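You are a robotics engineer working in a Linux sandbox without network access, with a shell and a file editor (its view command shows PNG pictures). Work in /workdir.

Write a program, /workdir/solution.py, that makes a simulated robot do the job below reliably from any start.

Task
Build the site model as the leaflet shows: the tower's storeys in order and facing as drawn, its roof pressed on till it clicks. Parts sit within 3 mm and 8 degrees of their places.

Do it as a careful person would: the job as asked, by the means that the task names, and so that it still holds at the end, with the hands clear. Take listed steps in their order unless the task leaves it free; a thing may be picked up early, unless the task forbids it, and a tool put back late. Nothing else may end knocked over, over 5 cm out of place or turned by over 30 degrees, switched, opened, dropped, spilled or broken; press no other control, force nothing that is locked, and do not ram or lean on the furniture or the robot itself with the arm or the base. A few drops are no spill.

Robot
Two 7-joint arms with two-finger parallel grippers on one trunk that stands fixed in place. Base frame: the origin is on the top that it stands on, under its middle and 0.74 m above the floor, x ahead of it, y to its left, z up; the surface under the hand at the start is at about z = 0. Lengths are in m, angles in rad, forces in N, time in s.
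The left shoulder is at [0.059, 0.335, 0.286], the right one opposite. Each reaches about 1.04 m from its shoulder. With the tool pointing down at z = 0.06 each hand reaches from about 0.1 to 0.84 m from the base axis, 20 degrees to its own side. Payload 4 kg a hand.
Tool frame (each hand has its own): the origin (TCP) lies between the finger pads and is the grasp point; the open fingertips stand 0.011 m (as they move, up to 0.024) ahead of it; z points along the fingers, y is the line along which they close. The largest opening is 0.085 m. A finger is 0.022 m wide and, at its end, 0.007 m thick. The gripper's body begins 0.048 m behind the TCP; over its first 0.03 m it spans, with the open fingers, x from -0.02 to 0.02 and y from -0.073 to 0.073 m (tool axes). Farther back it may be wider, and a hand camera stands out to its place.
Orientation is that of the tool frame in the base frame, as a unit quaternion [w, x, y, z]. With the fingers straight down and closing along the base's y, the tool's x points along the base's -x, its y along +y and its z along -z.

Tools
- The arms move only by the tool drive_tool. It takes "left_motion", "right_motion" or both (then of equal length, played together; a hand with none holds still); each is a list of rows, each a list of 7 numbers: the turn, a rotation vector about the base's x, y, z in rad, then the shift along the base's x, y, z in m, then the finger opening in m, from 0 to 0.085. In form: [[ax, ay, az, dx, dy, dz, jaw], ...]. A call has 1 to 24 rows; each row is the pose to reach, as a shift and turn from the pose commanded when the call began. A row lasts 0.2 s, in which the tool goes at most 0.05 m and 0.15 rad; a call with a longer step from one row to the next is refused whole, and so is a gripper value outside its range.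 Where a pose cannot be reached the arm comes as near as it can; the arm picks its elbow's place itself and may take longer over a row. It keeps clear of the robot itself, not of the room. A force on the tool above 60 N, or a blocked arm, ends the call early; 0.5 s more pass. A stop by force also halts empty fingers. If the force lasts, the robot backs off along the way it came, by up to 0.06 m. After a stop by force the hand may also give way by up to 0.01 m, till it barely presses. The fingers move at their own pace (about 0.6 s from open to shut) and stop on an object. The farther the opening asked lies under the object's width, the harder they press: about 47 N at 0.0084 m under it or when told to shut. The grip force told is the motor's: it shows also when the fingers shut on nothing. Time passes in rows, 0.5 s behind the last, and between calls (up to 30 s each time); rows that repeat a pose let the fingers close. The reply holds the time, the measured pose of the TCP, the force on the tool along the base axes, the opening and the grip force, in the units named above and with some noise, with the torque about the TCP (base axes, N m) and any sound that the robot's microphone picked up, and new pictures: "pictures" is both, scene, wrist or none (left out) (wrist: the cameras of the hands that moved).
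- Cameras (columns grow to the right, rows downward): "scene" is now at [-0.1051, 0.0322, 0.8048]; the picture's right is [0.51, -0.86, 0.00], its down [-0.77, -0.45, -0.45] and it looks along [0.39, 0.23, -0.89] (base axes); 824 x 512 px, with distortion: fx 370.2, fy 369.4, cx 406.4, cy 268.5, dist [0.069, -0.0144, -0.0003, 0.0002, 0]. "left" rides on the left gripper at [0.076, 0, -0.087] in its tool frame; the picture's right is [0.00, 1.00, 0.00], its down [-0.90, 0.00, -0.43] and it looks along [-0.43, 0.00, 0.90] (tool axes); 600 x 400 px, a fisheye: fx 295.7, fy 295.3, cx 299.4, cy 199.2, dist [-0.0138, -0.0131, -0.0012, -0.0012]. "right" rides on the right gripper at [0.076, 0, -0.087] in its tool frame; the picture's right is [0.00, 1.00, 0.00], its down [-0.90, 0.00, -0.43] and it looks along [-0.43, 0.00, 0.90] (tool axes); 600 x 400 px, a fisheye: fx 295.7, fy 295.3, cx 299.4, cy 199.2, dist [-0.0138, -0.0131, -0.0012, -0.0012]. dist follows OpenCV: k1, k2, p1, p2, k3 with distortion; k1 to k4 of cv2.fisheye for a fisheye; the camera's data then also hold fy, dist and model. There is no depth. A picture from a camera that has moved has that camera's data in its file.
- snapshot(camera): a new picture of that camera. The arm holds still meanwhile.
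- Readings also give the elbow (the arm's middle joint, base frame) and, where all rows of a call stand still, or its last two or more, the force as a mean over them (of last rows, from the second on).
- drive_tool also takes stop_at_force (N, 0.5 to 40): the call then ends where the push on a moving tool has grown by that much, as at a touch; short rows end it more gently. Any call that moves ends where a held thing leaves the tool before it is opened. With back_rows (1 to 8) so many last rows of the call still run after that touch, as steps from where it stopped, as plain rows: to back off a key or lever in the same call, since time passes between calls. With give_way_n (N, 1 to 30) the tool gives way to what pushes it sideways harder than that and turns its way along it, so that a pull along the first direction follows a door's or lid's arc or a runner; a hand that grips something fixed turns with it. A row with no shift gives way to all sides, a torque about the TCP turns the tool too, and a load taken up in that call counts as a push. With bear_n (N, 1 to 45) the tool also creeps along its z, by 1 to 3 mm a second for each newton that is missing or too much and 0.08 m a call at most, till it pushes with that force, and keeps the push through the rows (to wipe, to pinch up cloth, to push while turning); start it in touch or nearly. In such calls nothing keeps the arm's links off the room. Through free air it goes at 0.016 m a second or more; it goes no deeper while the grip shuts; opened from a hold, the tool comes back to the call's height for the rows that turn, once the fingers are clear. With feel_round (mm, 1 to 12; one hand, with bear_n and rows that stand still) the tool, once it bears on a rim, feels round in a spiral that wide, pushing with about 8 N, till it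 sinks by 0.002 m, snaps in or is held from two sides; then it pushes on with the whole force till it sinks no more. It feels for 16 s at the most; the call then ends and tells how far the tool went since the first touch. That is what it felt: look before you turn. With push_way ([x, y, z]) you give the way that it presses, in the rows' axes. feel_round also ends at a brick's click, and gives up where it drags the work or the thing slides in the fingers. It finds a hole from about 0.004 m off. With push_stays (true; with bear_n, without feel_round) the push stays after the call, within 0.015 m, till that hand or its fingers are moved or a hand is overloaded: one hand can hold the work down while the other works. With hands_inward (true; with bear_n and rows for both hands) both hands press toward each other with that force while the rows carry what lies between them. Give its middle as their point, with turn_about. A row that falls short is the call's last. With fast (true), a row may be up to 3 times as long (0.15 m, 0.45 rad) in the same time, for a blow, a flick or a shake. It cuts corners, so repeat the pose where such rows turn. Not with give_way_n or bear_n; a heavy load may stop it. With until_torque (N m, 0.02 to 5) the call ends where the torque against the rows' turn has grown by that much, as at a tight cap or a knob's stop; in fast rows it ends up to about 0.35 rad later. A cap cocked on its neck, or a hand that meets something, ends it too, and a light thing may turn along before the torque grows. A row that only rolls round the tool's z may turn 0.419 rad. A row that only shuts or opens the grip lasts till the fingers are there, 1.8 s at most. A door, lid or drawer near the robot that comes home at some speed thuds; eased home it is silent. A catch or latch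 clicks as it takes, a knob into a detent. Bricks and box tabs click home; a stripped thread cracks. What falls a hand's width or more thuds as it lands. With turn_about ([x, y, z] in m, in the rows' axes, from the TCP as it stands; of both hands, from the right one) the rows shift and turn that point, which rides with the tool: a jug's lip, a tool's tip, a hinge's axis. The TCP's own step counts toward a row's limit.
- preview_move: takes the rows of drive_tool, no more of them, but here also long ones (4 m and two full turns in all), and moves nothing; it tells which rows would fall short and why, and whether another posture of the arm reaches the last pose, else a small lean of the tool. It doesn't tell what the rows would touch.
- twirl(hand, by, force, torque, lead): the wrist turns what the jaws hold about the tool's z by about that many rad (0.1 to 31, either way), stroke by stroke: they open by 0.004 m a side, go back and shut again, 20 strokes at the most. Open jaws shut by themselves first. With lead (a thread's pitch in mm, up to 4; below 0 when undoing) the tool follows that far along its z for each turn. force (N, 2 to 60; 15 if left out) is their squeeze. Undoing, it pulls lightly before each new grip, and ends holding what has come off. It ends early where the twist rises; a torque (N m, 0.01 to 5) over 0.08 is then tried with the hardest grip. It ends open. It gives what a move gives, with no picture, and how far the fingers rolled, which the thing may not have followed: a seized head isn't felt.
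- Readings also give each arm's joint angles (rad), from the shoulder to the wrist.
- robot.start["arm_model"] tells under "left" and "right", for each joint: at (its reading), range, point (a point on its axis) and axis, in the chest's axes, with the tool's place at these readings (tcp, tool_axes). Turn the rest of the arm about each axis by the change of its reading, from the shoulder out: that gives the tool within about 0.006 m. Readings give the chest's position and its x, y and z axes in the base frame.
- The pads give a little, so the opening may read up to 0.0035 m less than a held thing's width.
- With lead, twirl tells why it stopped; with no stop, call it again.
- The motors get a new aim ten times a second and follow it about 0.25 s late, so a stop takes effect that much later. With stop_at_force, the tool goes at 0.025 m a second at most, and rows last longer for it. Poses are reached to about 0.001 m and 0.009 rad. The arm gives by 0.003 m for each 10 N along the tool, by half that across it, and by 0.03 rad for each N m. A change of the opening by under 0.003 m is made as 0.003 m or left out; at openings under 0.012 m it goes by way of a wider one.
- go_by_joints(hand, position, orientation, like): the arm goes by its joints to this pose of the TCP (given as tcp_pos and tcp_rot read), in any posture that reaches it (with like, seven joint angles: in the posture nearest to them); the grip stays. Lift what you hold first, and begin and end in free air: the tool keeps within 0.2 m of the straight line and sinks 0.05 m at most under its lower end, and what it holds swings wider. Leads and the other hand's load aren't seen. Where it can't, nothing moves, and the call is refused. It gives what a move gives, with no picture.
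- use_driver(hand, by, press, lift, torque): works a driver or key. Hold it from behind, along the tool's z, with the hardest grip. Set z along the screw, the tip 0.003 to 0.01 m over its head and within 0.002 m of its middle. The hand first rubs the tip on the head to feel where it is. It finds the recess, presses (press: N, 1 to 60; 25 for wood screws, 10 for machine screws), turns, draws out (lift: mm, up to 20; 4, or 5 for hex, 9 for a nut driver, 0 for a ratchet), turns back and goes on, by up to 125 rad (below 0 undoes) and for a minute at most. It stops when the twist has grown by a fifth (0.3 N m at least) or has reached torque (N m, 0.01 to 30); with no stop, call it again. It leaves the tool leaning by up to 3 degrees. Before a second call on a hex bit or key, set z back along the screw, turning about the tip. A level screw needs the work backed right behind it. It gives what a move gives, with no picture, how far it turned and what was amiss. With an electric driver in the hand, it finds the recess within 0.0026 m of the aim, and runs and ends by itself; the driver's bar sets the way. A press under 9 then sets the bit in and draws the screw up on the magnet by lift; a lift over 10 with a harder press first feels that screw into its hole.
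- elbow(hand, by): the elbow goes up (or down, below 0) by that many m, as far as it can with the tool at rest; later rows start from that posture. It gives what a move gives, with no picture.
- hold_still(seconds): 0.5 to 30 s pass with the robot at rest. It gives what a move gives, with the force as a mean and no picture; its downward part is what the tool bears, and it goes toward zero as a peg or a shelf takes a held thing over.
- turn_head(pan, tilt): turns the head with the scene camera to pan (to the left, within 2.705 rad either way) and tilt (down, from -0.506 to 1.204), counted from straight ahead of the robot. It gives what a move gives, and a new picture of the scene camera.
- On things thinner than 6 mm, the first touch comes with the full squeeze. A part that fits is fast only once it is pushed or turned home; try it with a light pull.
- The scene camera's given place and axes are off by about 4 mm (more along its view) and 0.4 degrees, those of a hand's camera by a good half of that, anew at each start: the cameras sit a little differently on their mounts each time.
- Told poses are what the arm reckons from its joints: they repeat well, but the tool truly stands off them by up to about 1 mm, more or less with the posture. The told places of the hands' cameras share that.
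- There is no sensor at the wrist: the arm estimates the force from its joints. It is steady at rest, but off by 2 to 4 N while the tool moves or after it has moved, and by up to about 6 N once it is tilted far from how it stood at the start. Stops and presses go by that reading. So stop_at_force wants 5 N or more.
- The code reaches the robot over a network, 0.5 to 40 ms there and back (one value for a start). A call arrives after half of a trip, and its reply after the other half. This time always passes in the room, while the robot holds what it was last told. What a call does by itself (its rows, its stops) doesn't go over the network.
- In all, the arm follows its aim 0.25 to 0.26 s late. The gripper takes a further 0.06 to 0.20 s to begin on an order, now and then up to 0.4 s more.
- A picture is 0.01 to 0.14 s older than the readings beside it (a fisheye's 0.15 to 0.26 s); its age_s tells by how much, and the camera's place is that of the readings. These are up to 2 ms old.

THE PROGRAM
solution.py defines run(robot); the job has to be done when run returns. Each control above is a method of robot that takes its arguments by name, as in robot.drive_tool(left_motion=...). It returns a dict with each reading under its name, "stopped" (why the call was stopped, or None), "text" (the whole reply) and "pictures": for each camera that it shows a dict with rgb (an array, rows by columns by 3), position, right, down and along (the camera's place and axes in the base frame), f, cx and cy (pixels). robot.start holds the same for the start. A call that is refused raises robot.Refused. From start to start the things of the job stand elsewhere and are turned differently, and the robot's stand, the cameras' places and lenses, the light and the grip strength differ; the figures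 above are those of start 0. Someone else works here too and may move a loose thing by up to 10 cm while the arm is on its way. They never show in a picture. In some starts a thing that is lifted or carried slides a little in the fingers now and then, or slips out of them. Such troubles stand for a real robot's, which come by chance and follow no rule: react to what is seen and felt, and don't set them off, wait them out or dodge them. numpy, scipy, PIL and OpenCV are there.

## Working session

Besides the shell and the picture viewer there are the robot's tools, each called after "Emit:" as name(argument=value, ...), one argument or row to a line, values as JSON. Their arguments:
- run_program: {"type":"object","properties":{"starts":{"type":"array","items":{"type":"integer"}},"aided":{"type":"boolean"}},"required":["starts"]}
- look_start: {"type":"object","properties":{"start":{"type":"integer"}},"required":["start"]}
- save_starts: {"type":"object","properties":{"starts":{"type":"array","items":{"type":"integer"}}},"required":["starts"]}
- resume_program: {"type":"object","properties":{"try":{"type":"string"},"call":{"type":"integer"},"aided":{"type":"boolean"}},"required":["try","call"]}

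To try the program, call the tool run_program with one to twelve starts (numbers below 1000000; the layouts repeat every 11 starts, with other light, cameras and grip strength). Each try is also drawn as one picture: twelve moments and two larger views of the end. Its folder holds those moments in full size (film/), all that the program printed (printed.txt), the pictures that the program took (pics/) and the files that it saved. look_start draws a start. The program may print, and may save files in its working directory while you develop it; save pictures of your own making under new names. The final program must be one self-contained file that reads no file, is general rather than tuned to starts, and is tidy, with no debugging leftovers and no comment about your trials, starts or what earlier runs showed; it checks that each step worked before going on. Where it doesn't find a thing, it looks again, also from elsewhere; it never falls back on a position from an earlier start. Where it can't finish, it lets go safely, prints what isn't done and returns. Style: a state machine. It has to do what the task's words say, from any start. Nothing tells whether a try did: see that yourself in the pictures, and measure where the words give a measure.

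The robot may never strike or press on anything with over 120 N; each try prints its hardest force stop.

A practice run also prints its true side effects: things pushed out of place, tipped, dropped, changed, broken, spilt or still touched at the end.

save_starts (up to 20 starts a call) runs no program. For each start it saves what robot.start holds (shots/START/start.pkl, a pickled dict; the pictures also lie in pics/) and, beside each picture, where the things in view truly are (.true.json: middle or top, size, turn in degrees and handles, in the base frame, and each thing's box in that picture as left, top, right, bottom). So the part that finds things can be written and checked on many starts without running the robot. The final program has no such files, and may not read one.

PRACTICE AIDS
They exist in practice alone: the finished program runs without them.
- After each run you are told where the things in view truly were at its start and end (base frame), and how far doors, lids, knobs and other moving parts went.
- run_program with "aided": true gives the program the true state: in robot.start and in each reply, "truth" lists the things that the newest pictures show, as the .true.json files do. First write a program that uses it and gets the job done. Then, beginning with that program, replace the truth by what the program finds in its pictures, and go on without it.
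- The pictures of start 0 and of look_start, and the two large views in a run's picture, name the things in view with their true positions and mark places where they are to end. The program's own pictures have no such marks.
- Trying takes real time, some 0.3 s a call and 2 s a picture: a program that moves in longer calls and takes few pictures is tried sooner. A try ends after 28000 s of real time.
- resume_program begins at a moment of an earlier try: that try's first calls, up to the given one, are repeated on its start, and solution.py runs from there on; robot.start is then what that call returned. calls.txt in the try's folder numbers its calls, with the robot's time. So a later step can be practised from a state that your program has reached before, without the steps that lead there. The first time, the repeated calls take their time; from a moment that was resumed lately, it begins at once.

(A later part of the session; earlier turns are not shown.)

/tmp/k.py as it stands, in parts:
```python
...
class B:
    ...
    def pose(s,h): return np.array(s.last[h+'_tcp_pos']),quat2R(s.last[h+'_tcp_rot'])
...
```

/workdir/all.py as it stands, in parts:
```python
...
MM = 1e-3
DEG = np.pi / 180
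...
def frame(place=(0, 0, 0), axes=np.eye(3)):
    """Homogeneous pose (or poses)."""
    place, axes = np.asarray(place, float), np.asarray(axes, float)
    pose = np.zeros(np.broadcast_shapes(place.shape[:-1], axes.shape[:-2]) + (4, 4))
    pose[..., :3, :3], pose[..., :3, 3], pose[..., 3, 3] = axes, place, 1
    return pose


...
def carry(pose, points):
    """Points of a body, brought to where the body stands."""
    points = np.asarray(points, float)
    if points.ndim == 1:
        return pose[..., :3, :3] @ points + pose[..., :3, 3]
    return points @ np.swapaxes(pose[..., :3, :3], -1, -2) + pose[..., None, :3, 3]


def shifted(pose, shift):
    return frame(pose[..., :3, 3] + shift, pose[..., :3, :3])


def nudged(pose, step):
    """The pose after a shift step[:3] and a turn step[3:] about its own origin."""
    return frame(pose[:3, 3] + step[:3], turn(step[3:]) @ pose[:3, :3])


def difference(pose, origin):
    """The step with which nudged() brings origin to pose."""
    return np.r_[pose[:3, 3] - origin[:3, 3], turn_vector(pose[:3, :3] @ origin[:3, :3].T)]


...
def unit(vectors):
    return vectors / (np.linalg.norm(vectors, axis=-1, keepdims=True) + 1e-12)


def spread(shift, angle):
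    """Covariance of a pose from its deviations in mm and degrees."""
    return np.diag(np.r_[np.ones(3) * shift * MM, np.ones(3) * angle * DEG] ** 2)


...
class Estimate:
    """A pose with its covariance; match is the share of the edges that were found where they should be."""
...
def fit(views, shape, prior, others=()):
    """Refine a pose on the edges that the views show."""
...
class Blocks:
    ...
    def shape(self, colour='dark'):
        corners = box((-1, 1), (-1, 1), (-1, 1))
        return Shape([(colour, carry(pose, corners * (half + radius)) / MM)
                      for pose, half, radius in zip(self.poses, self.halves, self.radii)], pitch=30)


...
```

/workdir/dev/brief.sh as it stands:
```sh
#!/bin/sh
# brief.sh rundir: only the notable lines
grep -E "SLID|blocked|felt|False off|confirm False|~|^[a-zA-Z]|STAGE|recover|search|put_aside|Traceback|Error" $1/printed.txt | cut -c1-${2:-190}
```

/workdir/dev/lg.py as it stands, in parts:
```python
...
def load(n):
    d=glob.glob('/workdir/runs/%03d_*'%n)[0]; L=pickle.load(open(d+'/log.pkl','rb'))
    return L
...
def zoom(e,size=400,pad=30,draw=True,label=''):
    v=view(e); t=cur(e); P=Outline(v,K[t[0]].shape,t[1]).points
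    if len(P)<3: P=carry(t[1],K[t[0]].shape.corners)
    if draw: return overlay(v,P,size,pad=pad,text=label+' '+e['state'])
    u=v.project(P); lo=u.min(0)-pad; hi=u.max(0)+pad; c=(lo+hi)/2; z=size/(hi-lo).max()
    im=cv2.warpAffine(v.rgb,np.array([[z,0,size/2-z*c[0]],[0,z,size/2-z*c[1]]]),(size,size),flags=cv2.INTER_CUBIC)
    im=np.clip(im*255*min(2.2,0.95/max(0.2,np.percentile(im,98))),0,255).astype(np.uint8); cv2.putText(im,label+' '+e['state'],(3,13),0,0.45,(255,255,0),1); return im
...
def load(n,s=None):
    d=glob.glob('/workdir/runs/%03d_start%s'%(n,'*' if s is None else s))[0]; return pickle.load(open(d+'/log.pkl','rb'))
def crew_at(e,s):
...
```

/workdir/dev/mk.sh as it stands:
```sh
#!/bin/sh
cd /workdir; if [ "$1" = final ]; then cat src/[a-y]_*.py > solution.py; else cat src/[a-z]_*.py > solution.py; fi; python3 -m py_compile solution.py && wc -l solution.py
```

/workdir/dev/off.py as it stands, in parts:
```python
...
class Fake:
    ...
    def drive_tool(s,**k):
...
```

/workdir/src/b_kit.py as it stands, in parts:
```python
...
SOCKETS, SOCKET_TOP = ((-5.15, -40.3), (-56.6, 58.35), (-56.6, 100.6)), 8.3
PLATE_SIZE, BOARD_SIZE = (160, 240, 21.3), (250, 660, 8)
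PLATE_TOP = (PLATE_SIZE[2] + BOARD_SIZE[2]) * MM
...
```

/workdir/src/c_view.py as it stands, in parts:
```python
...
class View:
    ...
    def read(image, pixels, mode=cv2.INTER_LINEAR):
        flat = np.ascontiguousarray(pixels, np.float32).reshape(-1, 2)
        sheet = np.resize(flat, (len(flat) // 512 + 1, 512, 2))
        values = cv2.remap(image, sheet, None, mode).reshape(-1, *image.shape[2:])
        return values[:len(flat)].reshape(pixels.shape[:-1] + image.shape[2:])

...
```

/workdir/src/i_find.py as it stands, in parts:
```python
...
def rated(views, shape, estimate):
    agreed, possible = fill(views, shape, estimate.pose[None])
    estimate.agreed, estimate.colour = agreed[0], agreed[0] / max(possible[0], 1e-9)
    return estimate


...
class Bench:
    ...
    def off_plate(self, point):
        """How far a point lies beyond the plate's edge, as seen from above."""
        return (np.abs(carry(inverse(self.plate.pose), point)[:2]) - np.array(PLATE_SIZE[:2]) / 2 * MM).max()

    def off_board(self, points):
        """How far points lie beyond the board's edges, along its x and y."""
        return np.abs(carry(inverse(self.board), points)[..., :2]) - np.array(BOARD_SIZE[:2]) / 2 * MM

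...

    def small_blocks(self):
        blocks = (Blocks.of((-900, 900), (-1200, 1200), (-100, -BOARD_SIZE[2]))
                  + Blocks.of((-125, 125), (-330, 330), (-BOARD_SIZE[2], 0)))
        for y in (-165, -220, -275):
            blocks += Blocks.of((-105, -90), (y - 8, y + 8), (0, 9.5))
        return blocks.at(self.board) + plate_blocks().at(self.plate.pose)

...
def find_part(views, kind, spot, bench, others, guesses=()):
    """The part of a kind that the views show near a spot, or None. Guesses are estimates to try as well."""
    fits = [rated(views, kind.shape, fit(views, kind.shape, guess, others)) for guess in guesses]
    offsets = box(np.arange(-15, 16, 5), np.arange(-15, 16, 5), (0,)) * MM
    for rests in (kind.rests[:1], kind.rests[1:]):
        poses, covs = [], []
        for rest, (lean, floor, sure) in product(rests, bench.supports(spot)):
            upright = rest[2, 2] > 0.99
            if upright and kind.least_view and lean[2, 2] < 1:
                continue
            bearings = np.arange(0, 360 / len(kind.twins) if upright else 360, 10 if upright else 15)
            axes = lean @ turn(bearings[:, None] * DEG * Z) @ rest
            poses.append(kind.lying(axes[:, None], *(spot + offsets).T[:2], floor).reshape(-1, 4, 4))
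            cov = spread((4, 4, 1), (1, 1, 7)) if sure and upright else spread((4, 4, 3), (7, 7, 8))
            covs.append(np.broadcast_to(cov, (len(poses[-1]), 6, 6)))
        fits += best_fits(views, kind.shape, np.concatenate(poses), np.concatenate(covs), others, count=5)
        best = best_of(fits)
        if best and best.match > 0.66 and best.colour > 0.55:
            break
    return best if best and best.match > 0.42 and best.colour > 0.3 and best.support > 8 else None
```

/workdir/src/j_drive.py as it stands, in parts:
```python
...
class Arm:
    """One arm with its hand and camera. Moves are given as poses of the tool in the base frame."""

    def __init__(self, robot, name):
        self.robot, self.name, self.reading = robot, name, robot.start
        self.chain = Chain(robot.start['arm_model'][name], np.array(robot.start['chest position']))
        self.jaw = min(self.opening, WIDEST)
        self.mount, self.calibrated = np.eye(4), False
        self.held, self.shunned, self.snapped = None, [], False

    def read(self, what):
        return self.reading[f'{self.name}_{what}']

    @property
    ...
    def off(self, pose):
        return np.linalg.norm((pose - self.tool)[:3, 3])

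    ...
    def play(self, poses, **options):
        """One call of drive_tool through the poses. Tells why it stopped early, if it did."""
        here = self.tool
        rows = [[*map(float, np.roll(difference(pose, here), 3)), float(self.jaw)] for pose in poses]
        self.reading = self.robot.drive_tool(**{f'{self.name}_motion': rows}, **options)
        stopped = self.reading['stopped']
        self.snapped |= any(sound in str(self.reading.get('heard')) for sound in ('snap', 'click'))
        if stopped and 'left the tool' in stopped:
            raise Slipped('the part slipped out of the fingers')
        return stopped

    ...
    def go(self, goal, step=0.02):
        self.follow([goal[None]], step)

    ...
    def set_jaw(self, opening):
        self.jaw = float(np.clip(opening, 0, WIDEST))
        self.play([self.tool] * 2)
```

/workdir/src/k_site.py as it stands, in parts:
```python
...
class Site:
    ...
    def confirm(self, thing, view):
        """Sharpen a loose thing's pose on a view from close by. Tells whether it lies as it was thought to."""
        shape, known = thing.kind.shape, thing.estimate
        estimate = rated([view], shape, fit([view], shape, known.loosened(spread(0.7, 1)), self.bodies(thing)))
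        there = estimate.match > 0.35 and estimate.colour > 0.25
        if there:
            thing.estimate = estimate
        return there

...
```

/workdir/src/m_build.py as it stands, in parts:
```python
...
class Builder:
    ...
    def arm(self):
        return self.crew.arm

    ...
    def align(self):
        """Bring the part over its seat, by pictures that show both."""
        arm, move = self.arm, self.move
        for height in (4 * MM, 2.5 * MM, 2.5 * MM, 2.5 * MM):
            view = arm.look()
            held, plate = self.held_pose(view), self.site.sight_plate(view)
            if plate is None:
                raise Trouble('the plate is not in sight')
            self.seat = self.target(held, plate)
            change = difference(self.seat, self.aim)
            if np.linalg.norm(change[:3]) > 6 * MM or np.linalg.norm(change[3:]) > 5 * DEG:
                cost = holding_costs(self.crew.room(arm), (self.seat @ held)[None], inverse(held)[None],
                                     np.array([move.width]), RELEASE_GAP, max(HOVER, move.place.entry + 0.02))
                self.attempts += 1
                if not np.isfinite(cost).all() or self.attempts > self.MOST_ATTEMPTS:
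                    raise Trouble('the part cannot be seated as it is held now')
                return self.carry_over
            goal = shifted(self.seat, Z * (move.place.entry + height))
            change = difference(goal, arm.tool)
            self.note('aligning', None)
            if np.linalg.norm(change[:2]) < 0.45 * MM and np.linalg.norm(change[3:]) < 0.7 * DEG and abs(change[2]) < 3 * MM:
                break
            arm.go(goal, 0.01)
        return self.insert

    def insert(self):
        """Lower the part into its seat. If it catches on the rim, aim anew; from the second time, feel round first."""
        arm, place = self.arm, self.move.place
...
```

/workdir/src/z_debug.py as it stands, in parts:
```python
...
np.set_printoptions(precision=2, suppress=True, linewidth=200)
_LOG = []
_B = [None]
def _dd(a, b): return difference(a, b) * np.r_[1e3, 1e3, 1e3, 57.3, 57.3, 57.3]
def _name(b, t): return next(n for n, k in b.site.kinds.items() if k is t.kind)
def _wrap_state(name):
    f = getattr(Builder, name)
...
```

```bash
cd /workdir
sh dev/mk.sh; sed -n 1,119p src/c_view.py; cat > /tmp/a.py <<'E'
exec(open('/workdir/dev/lg.py').read())
L3=load(14,3)
cv2.imwrite('v/a.png',np.hstack([zoom(L3[i],300,label=str(i)) for i in (36,45,48,51)])[...,::-1])
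E
python /tmp/a.py
```

```text
2054 solution.py


# ------------------------------------------------------------------ pictures

# Hue in degrees, its leeway, and the least saturation of each paint.
PAINTS = {'orange': (20, 10, 0.45), 'yellow': (43, 10, 0.45), 'lime': (97, 17, 0.2), 'green': (130, 14, 0.38),
          'board': (153, 15, 0.2), 'teal': (183, 14, 0.35), 'river': (205, 10, 0.25), 'blue': (223, 14, 0.35),
          'purple': (263, 20, 0.25), 'pink': (343, 9, 0.4), 'red': (359, 9, 0.4), 'brown': (22, 18, 0.22)}


def ramp(value, low, high):
    return np.clip((value - low) / (high - low), 0, 1)


class View:
    """One picture with its camera."""

    def __init__(self, picture, mount=np.eye(4), hand=None):
        self.lens = picture
        axes = np.array([picture['right'], picture['down'], picture['along']]).T
        self.told = frame(picture['position'], Rotation.from_matrix(axes).as_matrix())
        self.remount(mount)
        self.rgb = np.asarray(picture['rgb'], np.float32)[..., :3] / 255
        self.blockers = [hand] if hand else []
        self._balance()

    def remount(self, mount):
        self.pose = self.told @ mount
        self.eye = self.pose[:3, 3]
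        self.maps = {}

    def _balance(self):
        """Take the colour cast from the bright, nearly grey pixels."""
        pixels = cv2.blur(self.rgb, (3, 3))[::4, ::4].reshape(-1, 3)
        top, least = pixels.max(1), pixels.min(1)
        grey = (least > 0.7 * top) & (top > 0.5 * np.percentile(top, 97)) & (top < 0.97)
        white = np.median(pixels[grey], axis=0) if grey.sum() > 100 else np.full(3, 0.7)
        self.white = float(white.mean())
        smooth = cv2.GaussianBlur(self.rgb * (self.white / white).astype(np.float32), (0, 0), 0.9)
        self.hue, self.saturation, self.value = cv2.split(cv2.cvtColor(smooth, cv2.COLOR_RGB2HSV))
        self.light = smooth.mean(2) / self.white

    def project(self, points, widest=1.0):
        local = (np.asarray(points) - self.eye) @ self.pose[:3, :3]
        k = self.lens['dist']
        if self.lens['model'] == 'fisheye':
            off = np.hypot(local[..., 0], local[..., 1]) + 1e-12
            angle = np.arctan2(off, local[..., 2])
            scale = angle * np.polyval([k[3], k[2], k[1], k[0], 1], angle ** 2) / off
            x, y, seen = local[..., 0] * scale, local[..., 1] * scale, angle < widest
        else:
            depth = np.maximum(local[..., 2], 1e-6)
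            x, y = local[..., 0] / depth, local[..., 1] / depth
            r2 = np.minimum(x * x + y * y, 4)
            scale = np.polyval([k[4], k[1], k[0], 1], r2)
            x, y, seen = (x * scale + 2 * k[2] * x * y + k[3] * (r2 + 2 * x * x),
                          y * scale + 2 * k[3] * x * y + k[2] * (r2 + 2 * y * y), r2 < 2.5)
        pixels = np.stack([self.lens['f'] * x + self.lens['cx'], self.lens['fy'] * y + self.lens['cy']], -1)
        return np.where(seen[..., None], pixels, -1e4).astype(np.float32)

    def inside(self, pixels, border=3):
        rows, columns = self.hue.shape
        return ((pixels > border) & (pixels < (columns - 1 - border, rows - 1 - border))).all(-1)

    @staticmethod
    def read(image, pixels, mode=cv2.INTER_LINEAR):
        flat = np.ascontiguousarray(pixels, np.float32).reshape(-1, 2)
        sheet = np.resize(flat, (len(flat) // 512 + 1, 512, 2))
        values = cv2.remap(image, sheet, None, mode).reshape(-1, *image.shape[2:])
        return values[:len(flat)].reshape(pixels.shape[:-1] + image.shape[2:])

    def paint(self, colour):
        """For each pixel, from 0 to 1, how much it looks like that colour."""
        if colour not in self.maps:
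            if colour in PAINTS:
                hue, leeway, least = PAINTS[colour]
                off = np.abs((self.hue - hue + 180) % 360 - 180)
                image = (ramp(off, 1.4 * leeway, 0.7 * leeway) * ramp(self.saturation, 0.7 * least, 1.1 * least)
                         * ramp(self.value, 0.04, 0.1))
            elif colour == 'white':
                image = ramp(self.saturation, 0.35, 0.2) * ramp(self.light, 0.25, 0.45)
            elif colour == 'grey':
                image = ramp(self.saturation, 0.3, 0.15) * ramp(self.light, 1.0, 0.8)
            else:
                image = ramp(self.light / (cv2.blur(self.light, (21, 21)) + 0.02), 0.85, 0.6)
            self.maps[colour] = image.astype(np.float32)
        return self.maps[colour]

    def free(self):
        """1 where the picture shows the room, 0 where it shows the hand."""
        if 'free' not in self.maps:
            mask = np.ones(self.hue.shape, np.float32)
            for shape, pose in self.blockers:
                for hull in shape.hulls:
                    pixels = self.project(carry(pose, hull.points[hull.vertices]), widest=1.6)
                    pixels = pixels[pixels[:, 0] > -5e3]
                    if len(pixels) > 2:
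                        cv2.fillConvexPoly(mask, cv2.convexHull(pixels.astype(np.int32)), 0)
            self.maps['free'] = cv2.erode(mask, np.ones((5, 5)))
        return self.maps['free']

    def evidence(self, colour):
        """For each pixel, how much it speaks for (above 0) or against a surface of that colour lying there."""
        if (colour, 'evidence') not in self.maps:
            gain, doubt = {'white': (0.75, 0.6), 'grey': (0.5, 0.4), 'dark': (1.4, 0.3), 'hole': (1.2, 0.2),
                           'brown': (1.2, 0.3), 'lime': (3, 1)}.get(colour, (2, 1))
            self.maps[colour, 'evidence'] = (gain * self.paint(colour) - doubt) * self.free()
        return self.maps[colour, 'evidence']

    def blocked(self, points, others=()):
        """Which points lie behind the hand or behind the other bodies, given as (shape, pose)."""
        hidden = np.zeros(len(points), bool)
        for shape, pose in [*self.blockers, *others]:
            back = inverse(pose)
            eye, local = carry(back, self.eye), carry(back, points)
            near = np.linalg.norm(np.cross(unit(local - eye), shape.middle - eye), axis=1) < shape.radius
            if near.any():
                hidden[near] |= shape.hides(eye, local[near])
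        return hidden
```

View /workdir/v/a.png

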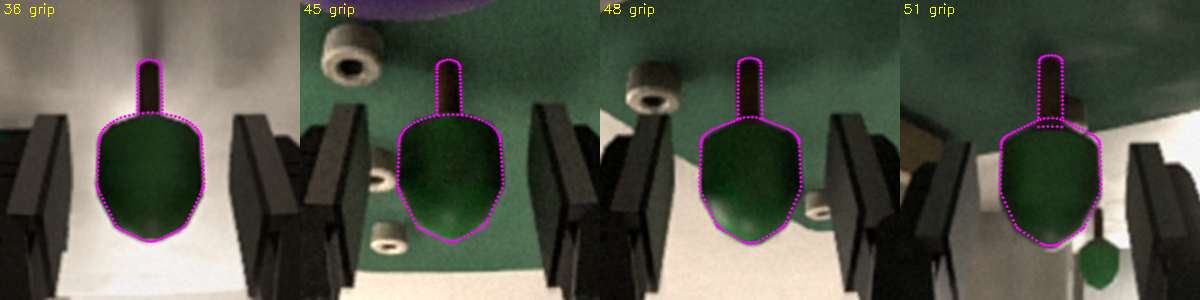

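```bash
cd /workdir && cat > dev/ed.py <<'E'
def sub(f,a,b):
    f='/workdir/src/'+f; s=open(f).read(); assert s.count(a)==1,(f,a,s.count(a)); open(f,'w').write(s.replace(a,b))
def cut(f,a,b,new):
    f='/workdir/src/'+f; s=open(f).read(); i=s.index(a); j=s.index(b,i) if b else len(s); open(f,'w').write(s[:i]+new+s[j:])
E
python - <<'E'
exec(open('dev/ed.py').read())
sub('b_kit.py',"(160, 240, 21.3)","(160, 240, 20.2)")
sub('k_site.py',"estimate.match > 0.35 and estimate.colour > 0.25","estimate.match > 0.33 and estimate.colour > -0.25")
sub('i_find.py','''    def small_blocks(self):''','''    def sunk(self, points):
        """How deep a body, given by points on its edges, lies in table or board; below 0 it floats."""
        in_board = np.minimum(self.board[2, 3] - points[:, 2], -self.off_board(points).max(1))
        return np.maximum(self.table - points[:, 2], in_board).max()

    def small_blocks(self):''')
sub('i_find.py','''    return best if best and best.match > 0.42 and best.colour > 0.3 and best.support > 8 else None
''','''    best = best and settled(views, kind.shape, best, bench, others)
    return best if best and best.match > 0.42 and best.colour > 0.3 and best.support > 8 else None


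def settled(views, shape, estimate, bench, others):
    """One picture tells distance poorly: let the part rest on its support, if that fits about as well."""
    middle, sunk = carry(estimate.pose, shape.middle), bench.sunk(carry(estimate.pose, shape.edge_at))
    if abs(sunk) < MM or bench.off_plate(middle) < 0:
        return estimate
    sight = unit(middle - views[0].eye)
    resting = Estimate(shifted(estimate.pose, sight * sunk / min(sight[2], -0.5)), spread((2, 2, 0.3), (1, 1, 3)))
    again = rated(views, shape, fit(views, shape, resting, others))
    return again if again.match > estimate.match - 0.15 else estimate
''')
sub('j_drive.py','''    """One arm with its hand and camera. Moves are given as poses of the tool in the base frame."""''','''    """One arm with its hand and camera. Moves are given as poses of the tool in the base frame.

    The joints move in small steps, so the tool stands a little off its aim, differently after each call.
    Rows are therefore counted from base, the mean of what the last short moves have shown.
    """''')
sub('j_drive.py',"        self.held, self.shunned, self.snapped = None, [], False\n","        self.held, self.shunned, self.snapped = None, [], False\n        self.base, self.samples = self.tool, 1\n")
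sub('j_drive.py','''        here = self.tool
        rows = [[*map(float, np.roll(difference(pose, here), 3)), float(self.jaw)] for pose in poses]
        self.reading = self.robot.drive_tool(**{f'{self.name}_motion': rows}, **options)
        stopped = self.reading['stopped']
''','''        rows = [[*map(float, np.roll(difference(pose, self.base), 3)), float(self.jaw)] for pose in poses]
        short = self.off(poses[-1]) < 0.03
        self.reading = self.robot.drive_tool(**{f'{self.name}_motion': rows}, **options)
        stopped = self.reading['stopped']
        self.samples = min(self.samples + 1, 4) if short and not stopped and self.off(poses[-1]) < 1.5 * MM else 1
        self.base = nudged(poses[-1], difference(self.tool, poses[-1]) / self.samples)
''')
sub('j_drive.py',"self.play([self.tool] * 2)","self.play([self.base] * 2)")
sub('m_build.py',"for height in (4 * MM, 2.5 * MM, 2.5 * MM, 2.5 * MM):","for height in (5 * MM, 3 * MM, 3 * MM):")
sub('m_build.py','''            if np.linalg.norm(change[:2]) < 0.45 * MM and np.linalg.norm(change[3:]) < 0.7 * DEG and abs(change[2]) < 3 * MM:
                break
            arm.go(goal, 0.01)
        return self.insert
''','''            arm.go(goal, 0.01)
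            if np.linalg.norm(change[:2]) < 1.2 * MM and np.linalg.norm(change[3:]) < DEG and abs(change[2]) < 4 * MM:
                break
        return self.insert
''')
E
sh dev/mk.sh
```

```text
2078 solution.py
```

Emit:
run_program(
  starts=[2,4,5,6],
  aided=true,
)

```text
start 2: the program ran to its end; ended at 521 s after 305 calls; force stops 0; side effects: none; picture: runs/018_start2/film.png
truly, at the start (base frame, m): orange storey block middle [0.329, -0.168, 0.019], turned -90.0 degrees; white storey block middle [0.23, -0.145, 0.019], turned -47.0 degrees; teal storey block middle [0.01, -0.168, 0.011], turned 127.0 degrees; white storey block middle [0.406, -0.159, 0.017], turned 71.0 degrees; blue storey block middle [0.374, -0.035, 0.019], turned -90.0 degrees; market hall middle [0.376, -0.316, 0.027], turned 3.0 degrees; planetarium dome middle [0.356, -0.636, 0.029], turned -162.0 degrees; foot bridge middle [0.387, -0.392, 0.017], turned 28.0 degrees; model tree middle [0.062, -0.494, 0.024], turned 102.0 degrees; model tree middle [0.17, -0.589, 0.032], turned 141.0 degrees; model tree middle [-0.02, -0.429, 0.024], turned 134.0 degrees; tower roof middle [0.183, -0.002, 0.021], turned -94.0 degrees; site model leaflet middle [0.559, -0.599, 0.133], turned -86.0 degrees; control board leaflet middle [0.572, -0.125, 0.133], turned -90.0 degrees; model kit board middle [0.273, -0.35, 0.009], turned -90.0 degrees; site plate middle [0.236, -0.35, 0.077], turned -90.0 degrees
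truly, at the end (base frame, m): orange storey block middle [0.258, -0.293, 0.04], turned -90.0 degrees; white storey block middle [0.258, -0.304, 0.062], turned -90.0 degrees; teal storey block middle [0.258, -0.282, 0.084], turned 90.0 degrees; white storey block middle [0.258, -0.304, 0.106], turned -90.0 degrees; blue storey block middle [0.258, -0.282, 0.128], turned 90.0 degrees; market hall middle [0.282, -0.416, 0.048], turned -90.0 degrees; planetarium dome middle [0.193, -0.434, 0.05], turned -151.0 degrees; foot bridge middle [0.191, -0.354, 0.048], turned -90.0 degrees; model tree middle [0.18, -0.292, 0.053], turned -91.0 degrees; model tree middle [0.18, -0.25, 0.053], turned -83.0 degrees; model tree middle [0.231, -0.39, 0.053], turned -120.0 degrees; tower roof middle [0.258, -0.293, 0.157], turned -90.0 degrees; drop off tray middle [0.458, 0.27, 0.03], turned -90.0 degrees
29  0.15  0.33 -0.31]  inhand [-0.41 -0.31  0.53 -0.6   0.15 -0.24] m0.93
    #85 probe: [-0.24  0.42 16.59 -0.2   0.1   0.15] F [0.0, 0.8, 0.8] False
    #85 down: [-0.24  0.12  0.59  0.03 -0.02  0.15] F [0.0, 1.6, 0.5] True
    #86 seated: [-0.24  0.12  0.59  0.03 -0.02  0.15] F [0.0, 1.6, 0.5] seen [-0.08 -0.12  0.32  0.25 -0.04  0.18] m0.86/0.96
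    #87 in place blue: True off [-0.25 -0.12  0.55 -0.01 -0.33 -0.  ] m0.91 s173
[459.3] choose (cpu 0.3) >>> red left cost 5.7 w30 tilt -7 direct at [181.  -3.  21.] up 0.97
[459.3] reach (cpu 1.2) m0.80 c0.74 q [ 1.7  0.5  0.6  2.3 -0.8  0.5 -1.9]
[470.7] choose (cpu 0.8) >>> red right cost 6.1 w30 tilt 0 direct at [183.  -2.  21.] up 0.93
[470.7] reach (cpu 1.0) m0.92 c0.81 q [ 1.2  0.7 -0.2  1.8  0.2  1.1  0. ]
    #90 confirm True [ 0.29 -0.72  0.15  0.39  0.5  -0.47] m0.74 c0.56
[482.1] grip (cpu 0.1) opening 30.1 force 36
[488.7] carry_over (cpu 0.1)  q [ 0.2 -0.1  0.   2.4  0.   0.9  1.4]
    #91 aligning: [ 1.41 -0.26 25.22 -0.13  0.38  0.44]  inhand [ 0.2  -0.1  -0.87  0.44 -0.28 -0.4 ] m0.88
    #92 aligning: [ 0.26 -0.39 13.11 -0.   -0.18 -0.22]  inhand [ 0.38 -0.38 -0.64  0.54 -0.33 -0.28] m0.87
    #92 probe: [ 0.16  0.41  1.31 -0.   -0.01 -0.22] F [0.1, 1.2, 3.8] True
    #93 seated: [ 0.16  0.41  1.31 -0.   -0.01 -0.22] F [0.1, 1.2, 3.8] seen [ 0.47  0.64  1.62 -0.38  0.06  0.16] m0.85/0.89
    #94 in place red: True off [ 0.37  0.06  0.9  -0.14  0.15 -0.  ] m0.77 s45
[500.9] choose (cpu 0.0) 
    #95 on roof: [-0.24 -0.01  1.23  0.08 -0.26  0.19] F [-1.8, 1.9, 3.2] None
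    #95 pressed: [-0.04 -0.01  0.83  0.08 -0.26  0.19] F [-4.0, 1.2, 17.3] None
      ~ heard: snap
    #95 pressed: [-0.14 -0.31 -0.47 -0.03 -0.13  0.21] F [-6.2, 0.8, 27.1] None
    #96 in place red: True off [ 0.65  0.05  0.05 -0.29  0.35 -0.46] m0.94 s44
[500.9] press (cpu 0.5) 
[515.5] choose (cpu 0.0) 
    #97 in place yellow: True off [-0.31  0.1  -0.39 -0.75  0.34  0.1 ] m0.89 s39
    #97 in place purple: True off [ 0.5   0.64  0.29 -0.26 -0.06 -0.06] m0.73 s35
    #97 in place pink: True off [ 0.33 -0.08  0.15 -0.17 -0.07 -0.21] m0.70 s45
    #97 in place green: True off [ 0.1  -0.26 -0.24  0.19  0.19  0.  ] m0.80 s10
    #97 in place green: True off [ 0.57  0.2  -0.41 -0.16  0.54 -0.  ] m0.61 s9
    #97 in place green: True off [-0.53  0.14  0.1  -0.23 -0.41  0.03] m0.82 s13
    #97 in place red: True off [0.02 0.24 0.06 0.5  0.06 0.1 ] m0.94 s41
[515.5] inspect (cpu 1.7) 
The model is built.
[517.1] finish (cpu 0.0)

start 4: the program ran to its end; ended at 443 s after 269 calls; force stops 0; side effects: none; picture: runs/018_start4/film.png
truly, at the start (base frame, m): orange storey block middle [0.422, -0.05, 0.019], turned -33.0 degrees; white storey block middle [0.04, -0.117, 0.011], turned -36.0 degrees; teal storey block middle [0.251, -0.006, 0.019], turned 107.0 degrees; white storey block middle [0.44, -0.128, 0.019], turned 2.0 degrees; blue storey block middle [0.463, 0.041, 0.017], turned 126.0 degrees; market hall middle [0.46, -0.269, 0.025], turned 139.0 degrees; planetarium dome middle [0.369, -0.495, 0.029], turned -19.0 degrees; foot bridge middle [0.452, -0.406, 0.016], turned 1.0 degrees; model tree middle [0.118, -0.444, 0.024], turned -146.0 degrees; model tree middle [0.153, -0.24, 0.024], turned -130.0 degrees; model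 tree middle [0.251, -0.471, 0.032], turned 13.0 degrees; tower roof middle [0.412, 0.14, 0.022], turned 178.0 degrees; collect tray middle [0.508, -0.82, 0.03], turned -90.0 degrees; control board leaflet middle [0.622, 0.025, 0.133], turned -90.0 degrees; site model leaflet middle [0.622, -0.425, 0.133], turned -90.0 degrees; site plate middle [0.286, -0.2, 0.077], turned -90.0 degrees
truly, at the end (base frame, m): orange storey block middle [0.308, -0.143, 0.04], turned -90.0 degrees; white storey block middle [0.308, -0.154, 0.106], turned -90.0 degrees; teal storey block middle [0.308, -0.132, 0.084], turned 90.0 degrees; white storey block middle [0.308, -0.154, 0.062], turned -90.0 degrees; blue storey block middle [0.308, -0.132, 0.128], turned 90.0 degrees; market hall middle [0.332, -0.266, 0.048], turned -90.0 degrees; planetarium dome middle [0.243, -0.286, 0.05], turned -30.0 degrees; foot bridge middle [0.241, -0.204, 0.048], turned -90.0 degrees; model tree middle [0.23, -0.1, 0.053], turned 10.0 degrees; model tree middle [0.23, -0.141, 0.053], turned -98.0 degrees; model tree middle [0.281, -0.24, 0.053], turned 64.0 degrees; tower roof middle [0.308, -0.143, 0.157], turned -90.0 degrees
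  0.3  1.2  0.3]
    #78 aligning: [-1.91 -0.24 46.02  0.27  0.22  0.49]  inhand [-0.6  -0.09  0.65 -0.21 -0.28 -0.1 ] m0.97
    #79 aligning: [ 0.49 -0.29 33.87 -0.31 -0.19  0.04]  inhand [-0.82  0.25  0.6  -0.2  -0.28 -0.17] m0.99
    #79 probe: [-0.51 -0.09 17.87  0.25  0.21  0.04] F [1.3, -1.5, -0.6] False
    #79 down: [ 0.09 -0.29  1.47  0.25  0.21  0.04] F [0.7, -0.3, 1.4] True
    #80 seated: [ 0.09 -0.29  1.47  0.25  0.21  0.04] F [0.7, -0.3, 1.4] seen [ 0.09 -0.42  1.16  0.44  0.27  0.08] m0.89/0.90
    #81 in place blue: True off [ 0.05 -0.42  0.8   0.22  0.17  0.07] m0.90 s145
[385.5] choose (cpu 0.3) >>> red left cost 3.8 w34 tilt 0 direct at [413. 138.  24.] up 0.90
[385.5] reach (cpu 0.5) m0.81 c0.76 q [ 0.2  0.5 -0.   2.2 -1.   0.5 -0.8]
    #83 confirm True [-0.11 -0.44 -0.38 -0.21  0.31  0.12] m0.80 c0.52
[393.3] grip (cpu 0.1) opening 34.0 force 30
[399.9] carry_over (cpu 0.1)  q [ 0.7  0.7 -0.8  1.3  0.5  1.3  1.7]
    #84 aligning: [ 0.57  1.72 24.84 -0.09 -0.62  0.57]  inhand [-0.56  0.72 -0.4   0.33 -0.38 -0.34] m0.90
    #85 aligning: [-0.21  0.45 12.32  0.03 -0.3   0.12]  inhand [-0.69  0.91 -0.48  0.19 -0.55 -0.42] m0.94
    #85 probe: [-0.51 -0.05  1.52  0.14  0.16 -0.23] F [2.2, -0.8, 0.7] True
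    #86 seated: [-0.51 -0.05  1.52  0.14  0.16 -0.23] F [2.2, -0.8, 0.7] seen [ 0.08  0.32  1.35  0.33 -0.44 -0.15] m0.92/0.94
    #87 in place red: True off [ 0.16  0.12  1.25 -0.03 -0.61 -0.76] m0.86 s51
[419.6] choose (cpu 0.0) 
    #88 on roof: [ 0.15 -0.55  1.26  0.23 -0.    0.29] F [2.2, 0.0, 0.3] None
    #88 pressed: [ 0.05 -0.85  0.96 -0.   -0.23  0.29] F [0.4, 3.9, 18.3] None
      ~ heard: snap
    #88 pressed: [-0.05 -2.15  0.16 -0.23 -0.23 -0.05] F [-1.8, 5.8, 27.2] None
    #89 in place red: True off [-0.12  0.34  0.29 -0.11  1.28 -0.14] m0.77 s43
[419.6] press (cpu 0.5) 
[431.9] choose (cpu 0.0) 
    #90 in place yellow: True off [ 0.06 -0.04 -0.07 -0.64  0.72 -0.27] m0.80 s33
    #90 in place purple: True off [ 0.29  0.21  0.33  0.73 -0.03 -0.05] m0.69 s32
    #90 in place pink: True off [-0.14  0.04  0.1  -0.08  0.94 -0.4 ] m0.79 s43
    #90 in place green: True off [-0.17 -0.12 -0.16 -0.3  -0.14 -0.  ] m0.76 s11
    #90 in place green: True off [-0.    0.66 -0.04 -0.25  0.09  0.  ] m0.88 s13
    #90 in place red: True off [ 0.06  0.46 -0.13 -0.33 -0.57 -0.18] m0.89 s38
    #90 in place green: True off [ 0.22  0.06 -0.09  0.02  0.18 -0.02] m0.85 s13
[431.9] inspect (cpu 1.7) 
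The model is built.
[433.8] finish (cpu 0.0)

start 5: the program ran to its end; ended at 438 s after 276 calls; force stops 0; side effects: none; picture: runs/018_start5/film.png
truly, at the start (base frame, m): orange storey block middle [0.457, 0.38, 0.018], turned 124.0 degrees; white storey block middle [0.125, 0.468, 0.011], turned -71.0 degrees; teal storey block middle [0.264, 0.583, 0.019], turned -154.0 degrees; white storey block middle [0.342, 0.473, 0.019], turned -136.0 degrees; blue storey block middle [0.434, 0.538, 0.019], turned 44.0 degrees; market hall middle [0.417, 0.181, 0.027], turned -100.0 degrees; planetarium dome middle [0.254, -0.046, 0.026], turned -96.0 degrees; foot bridge middle [0.431, 0.085, 0.017], turned 126.0 degrees; model tree middle [0.233, 0.035, 0.032], turned 153.0 degrees; model tree middle [0.125, 0.259, 0.024], turned 124.0 degrees; model tree middle [0.166, 0.201, 0.024], turned -96.0 degrees; tower roof middle [0.38, 0.637, 0.024], turned 115.0 degrees; control board leaflet middle [0.622, 0.525, 0.133], turned -90.0 degrees; site model leaflet middle [0.585, 0.081, 0.133], turned -90.0 degrees; site plate middle [0.286, 0.3, 0.077], turned -90.0 degrees; model kit board middle [0.323, 0.3, 0.009], turned -90.0 degrees
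truly, at the end (base frame, m): orange storey block middle [0.308, 0.357, 0.04], turned -90.0 degrees; white storey block middle [0.308, 0.346, 0.106], turned -90.0 degrees; teal storey block middle [0.308, 0.368, 0.084], turned 90.0 degrees; white storey block middle [0.308, 0.346, 0.062], turned -90.0 degrees; blue storey block middle [0.308, 0.368, 0.128], turned 90.0 degrees; market hall middle [0.332, 0.234, 0.048], turned -90.0 degrees; planetarium dome middle [0.243, 0.215, 0.05], turned -180.0 degrees; foot bridge middle [0.241, 0.296, 0.048], turned 90.0 degrees; model tree middle [0.23, 0.399, 0.053], turned 39.0 degrees; model tree middle [0.282, 0.261, 0.053], turned 167.0 degrees; model tree middle [0.23, 0.357, 0.053], turned 132.0 degrees; tower roof middle [0.308, 0.357, 0.157], turned -90.0 degrees
 -0.   0.9 -1.4]
    #80 aligning: [ 0.57 -1.31 47.89 -0.32 -0.14 -0.09]  inhand [-0.39  0.9  -0.4  -0.05 -0.03  0.04] m0.87
    #81 aligning: [ 0.21 -0.36 33.71  0.33 -0.2   0.22]  inhand [-0.66  0.73  0.16 -0.09 -0.05  0.11] m0.92
    #81 probe: [ 0.01 -0.06 17.51 -0.08  0.2   0.06] F [1.6, 0.1, 1.5] False
    #81 down: [ 0.41 -0.16  0.41  0.01  0.12  0.14] F [1.0, -0.5, 0.5] True
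    #82 seated: [ 0.41 -0.16  0.41  0.01  0.12  0.14] F [1.0, -0.5, 0.5] seen [ 0.18  0.46  0.14 -0.13  0.2   0.23] m0.83/0.87
    #83 in place blue: True off [ 0.22  0.42  0.3  -0.48  0.2   0.28] m0.94 s165
[392.1] choose (cpu 0.2) >>> red left cost 4.0 w30 tilt 0 direct at [380. 637.  23.] up 0.94
[392.1] reach (cpu 0.5) m0.79 c0.75 q [-1.   0.8 -0.1  1.5 -0.2  1.1 -1. ]
    #85 confirm True [ 0.45  0.38 -0.33  0.96  0.43 -0.09] m0.91 c0.89
[395.4] grip (cpu 0.1) opening 29.9 force 25
[402.4] carry_over (cpu 0.1)  q [-1.3  0.1 -1.3  2.2  0.2  0.9  1.4]
    #86 aligning: [ 0.58  0.46 20.77 -0.68  0.11  0.4 ]  inhand [-0.05 -0.3   3.66 -0.06  0.54 -0.06] m0.89
    #87 aligning: [-0.01 -0.47 12.4   0.29 -0.32 -0.13]  inhand [ 0.19 -0.28  3.7  -0.03  0.67  0.04] m0.90
    #87 probe: [ 0.59 -0.37  2.6   0.29  0.17 -0.13] F [1.2, 0.1, 3.1] True
    #88 seated: [ 0.59 -0.37  2.6   0.29  0.17 -0.13] F [1.2, 0.1, 3.1] seen [ 0.22 -0.78  2.97 -0.93  0.44  0.01] m0.91/0.89
    #89 in place red: True off [ 0.32  0.71  1.07 -0.17 -0.01 -0.12] m0.88 s51
[418.1] choose (cpu 0.0) 
    #90 on roof: [ 0.33  0.28  1.23  0.1  -0.32 -0.13] F [1.1, -1.0, 3.1] None
    #90 pressed: [ 0.53  0.38  0.93 -0.13 -0.32 -0.12] F [-0.4, -0.7, 20.2] None
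      ~ heard: snap
    #90 pressed: [ 0.93  0.38 -0.57 -0.13 -0.43 -0.12] F [-1.1, -0.4, 26.3] None
    #91 in place red: True off [ 0.22  0.05  0.69  0.03  1.02 -0.26] m0.86 s49
[418.1] press (cpu 0.5) 
[432.4] choose (cpu 0.0) 
    #92 in place yellow: True off [-0.93  0.16 -0.08 -0.02  0.92 -0.2 ] m0.81 s35
    #92 in place purple: True off [ 0.37  0.79  0.15 -0.14 -0.12  0.02] m0.68 s32
    #92 in place pink: True off [-0.18 -0.23  0.16 -0.28 -0.2  -0.46] m0.65 s42
    #92 in place green: True off [ 0.16 -0.58 -0.43  0.54  0.25 -0.01] m0.90 s12
    #92 in place green: True off [-0.21  0.58 -0.07 -0.51 -0.14  0.  ] m0.64 s10
    #92 in place green: True off [ 0.16 -0.61 -0.38  0.6   0.23 -0.01] m0.87 s13
    #92 in place red: True off [-0.43 -0.17  0.01 -0.11 -0.   -0.32] m0.74 s36
[432.4] inspect (cpu 1.6) 
The model is built.
[434.0] finish (cpu 0.0)

start 6: the program ran to its end; ended at 497 s after 306 calls; force stops 0; side effects: none; picture: runs/018_start6/film.png
truly, at the start (base frame, m): orange storey block middle [0.411, 0.321, 0.019], turned 178.0 degrees; white storey block middle [0.095, 0.485, 0.011], turned 22.0 degrees; teal storey block middle [0.11, 0.414, 0.011], turned 4.0 degrees; white storey block middle [0.41, 0.469, 0.019], turned -163.0 degrees; blue storey block middle [0.317, 0.642, 0.017], turned 68.0 degrees; market hall middle [0.434, 0.25, 0.027], turned 172.0 degrees; planetarium dome middle [0.457, -0.009, 0.027], turned -17.0 degrees; foot bridge middle [0.43, 0.153, 0.017], turned 56.0 degrees; model tree middle [0.163, 0.359, 0.024], turned 122.0 degrees; model tree middle [0.142, 0.254, 0.024], turned -74.0 degrees; model tree middle [0.188, 0.065, 0.024], turned 13.0 degrees; tower roof middle [0.42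, 0.562, 0.025], turned -152.0 degrees; control board leaflet middle [0.622, 0.525, 0.133], turned -90.0 degrees; site model leaflet middle [0.622, 0.075, 0.133], turned -90.0 degrees; site plate middle [0.286, 0.3, 0.077], turned -90.0 degrees; model kit board middle [0.323, 0.3, 0.009], turned -90.0 degrees
truly, at the end (base frame, m): orange storey block middle [0.309, 0.358, 0.04], turned -90.0 degrees; white storey block middle [0.308, 0.347, 0.106], turned -90.0 degrees; teal storey block middle [0.309, 0.369, 0.084], turned 90.0 degrees; white storey block middle [0.308, 0.346, 0.062], turned -90.0 degrees; blue storey block middle [0.308, 0.368, 0.128], turned 90.0 degrees; market hall middle [0.332, 0.234, 0.048], turned 90.0 degrees; planetarium dome middle [0.243, 0.215, 0.05], turned 90.0 degrees; foot bridge middle [0.241, 0.296, 0.048], turned 90.0 degrees; model tree middle [0.23, 0.358, 0.053], turned 76.0 degrees; model tree middle [0.281, 0.261, 0.053], turned -42.0 degrees; model tree middle [0.231, 0.4, 0.053], turned -107.0 degrees; tower roof middle [0.308, 0.357, 0.157], turned 90.0 degrees
 [-0.06  0.3   0.74  0.23  0.48 -0.24] m0.89
    #86 aligning: [ 0.91 -0.56 34.16 -0.23  0.03 -0.01]  inhand [-0.18  0.79  0.71  0.04  0.53 -0.23] m0.90
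    #86 probe: [ 0.31 -0.66 17.56  0.22  0.15 -0.15] F [0.5, 0.3, 1.6] False
    #86 down: [ 0.21  0.24 -0.34  0.11  0.15 -0.15] F [-1.7, 1.0, 1.9] True
    #87 seated: [ 0.21  0.24 -0.34  0.11  0.15 -0.15] F [-1.7, 1.0, 1.9] seen [-0.48  0.42 -0.23  0.23  0.02  0.03] m0.84/0.86
    #88 in place blue: True off [ 0.3   0.33  0.24 -0.11 -0.23 -0.06] m0.91 s176
[450.5] choose (cpu 0.2) >>> red left cost 3.8 w30 tilt 0 direct at [421. 561.  25.] up 1.00
[450.5] reach (cpu 0.3) m0.95 c0.88 q [-0.3  0.6  0.3  1.9 -0.3  0.7  0.3]
    #90 confirm True [-0.27 -0.43 -0.18  0.19  0.38 -0.71] m0.92 c0.84
[453.4] grip (cpu 0.1) opening 29.9 force 40
[459.9] carry_over (cpu 0.1)  q [-0.2  0.  -0.1  2.2 -0.   0.9  1.7]
    #91 aligning: [-0.29 -0.09 24.86 -0.98 -0.06  0.7 ]  inhand [ 0.28 -0.65  0.5   0.04  0.57 -0.07] m0.89
    #92 aligning: [-0.38 -0.14 11.84  0.09 -0.17 -0.18]  inhand [ 0.44 -0.24  0.26  0.11  0.49 -0.12] m0.89
    #92 probe: [-0.08  0.16  1.54  0.09 -0.17 -0.18] F [-0.8, -0.1, 3.1] True
    #93 seated: [-0.08  0.16  1.54  0.09 -0.17 -0.18] F [-0.8, -0.1, 3.1] seen [ 0.29 -0.09  1.64 -0.7  -0.17 -0.11] m0.90/0.90
    #94 in place red: True off [ 0.3   0.22  0.83 -0.1  -0.01 -0.12] m0.93 s53
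[472.4] choose (cpu 0.0) 
    #95 on roof: [ 0.41  0.15  1.56 -0.28  0.    0.05] F [-0.6, -1.6, 0.8] None
    #95 pressed: [ 0.61  0.35  1.16 -0.11  0.01  0.13] F [-4.1, -2.9, 16.9] None
    #95 pressed: [0.81 0.45 0.96 0.05 0.01 0.13] F [-6.1, -3.4, 25.9] None
      ~ heard: snap
    #95 pressed: [ 0.91  0.25 -0.14  0.13  0.1   0.29] F [-7.5, -3.7, 35.6] None
    #96 in place red: True off [-0.06  0.17  0.17  0.15 -0.18  0.03] m0.94 s36
[472.4] press (cpu 0.5) 
[487.9] choose (cpu 0.0) 
    #97 in place yellow: True off [ 1.13 -0.54 -0.69 -0.52 -1.55 -0.03] m0.88 s36
    #97 in place purple: True off [ 0.41  0.25 -0.07 -0.13  0.36  0.01] m0.67 s27
    #97 in place pink: True off [-1.07  0.12  0.07  0.    0.99 -0.41] m0.72 s39
    #97 in place green: True off [-0.33 -0.87 -0.35  0.86 -0.12 -0.  ] m0.71 s10
    #97 in place green: True off [ 0.13  0.4  -0.21 -0.7   0.23 -0.01] m0.78 s11
    #97 in place green: True off [ 0.25  0.1  -0.07 -0.02  0.26 -0.01] m0.81 s12
    #97 in place red: True off [-0.51  0.27  0.23 -0.05 -0.4   0.  ] m0.91 s41
[487.9] inspect (cpu 1.6) 
The model is built.
[489.7] finish (cpu 0.0)
```

```bash
cd /workdir && for r in runs/018*; do echo $r; sh dev/brief.sh $r 170; done; python - <<'E'
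exec(open('dev/ed.py').read())
sub('z_debug.py',"_LOG = []\n","""_LOG = []
_TXT = open('debug.txt', 'w')
def print(*a): _TXT.write(' '.join(map(str, a)) + '\\n'); _TXT.flush(); a[0].startswith(('The model', 'Not done', 'Traceback')) and __import__('builtins').print(*a)
""")
E
sed -i 's#\$1/printed.txt#$(ls $1/debug.txt $1/printed.txt 2>/dev/null | head -1)#; s/| cut/| grep -v "heard: snap" | cut/' dev/brief.sh; sh dev/mk.sh
```

```text
runs/018_start2
[107.6] choose (cpu 0.4) >>> pink right cost 14.1 w18 tilt 0 STAGE [ 0.28 -0.06  0.01] at [ 386. -391.   17.] up 1.00
    #30 blocked: [-0.46 -0.83  9.35 -0.18 -0.07 -0.15] F [-0.3, 1.1, 1.3] seen [-0.66 -1.09  8.94 -0.01  0.18 -0.1 ] m0.97/0.92
    SLID inhand [-2.79  0.45  1.6   0.01  0.66 -0.2 ] m0.99 SLID
    #31 aligning: [-0.73 -1.97  9.15 -0.44 -0.05 -0.12]  inhand [-2.79  0.45  1.6   0.01  0.66 -0.2 ] m0.99 SLID
    #39 blocked: [ 0.4   0.48  8.37  0.24  0.26 -0.14] F [0.1, -0.1, 2.8] seen [ 0.39  0.57  8.5  -0.03  0.42 -0.26] m0.53/0.89
reach: the left arm has no clear way
[356.5] recover (cpu 0.6) lacking []
      ~ heard: snap
The model is built.
runs/018_start4
[179.9] search (cpu 1.7) lacking []
      ~ heard: snap
The model is built.
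runs/018_start5
    #34 blocked: [ 0.5   0.4   7.9   0.22 -0.03  0.1 ] F [0.2, 0.6, 1.3] seen [ 0.51 -0.05  7.99 -0.15 -0.07 -0.06] m0.52/0.91
    #45 confirm False [ 0.31 -0.25  1.07  0.49 -0.15 -1.6 ] m0.47 c-0.33
grip: the part is not between the fingers
[204.9] recover (cpu 0.2) lacking []
      ~ heard: snap
The model is built.
runs/018_start6
    #40 blocked: [ 0.65  0.37  7.51  0.3  -0.05  0.08] F [0.3, -1.8, 1.4] seen [-0.16  0.92  7.41  0.03 -0.37  0.73] m0.35/0.87
    #44 blocked: [0.33 0.22 7.98 0.21 0.12 0.09] F [0.0, 0.6, 1.6] seen [-0.72  0.37  7.39 -0.2  -0.06  0.87] m0.33/0.87
      ~ the right tool went since the first touch: [-0.001, 0.0009, -0.0091] / stopped in row 1 (right hand): it sank and bears again, or is held from two sides; the comm
    #44 felt: [-0.77  0.92 -1.02 -0.17  0.59  0.51] F [-1.0, -1.2, 1.5] None
[251.0] choose (cpu 1.2) >>> orange right cost 7.9 w58 tilt -15 STAGE [0.34 0.07 0.01] at [412. 321.  19.] up 1.00
[338.7] choose (cpu 1.1) >>> teal left cost 9.2 w58 tilt 45 STAGE [0.34 0.07 0.01] at [111. 413.  11.] up 1.00
      ~ heard: snap
The model is built.
2080 solution.py
```

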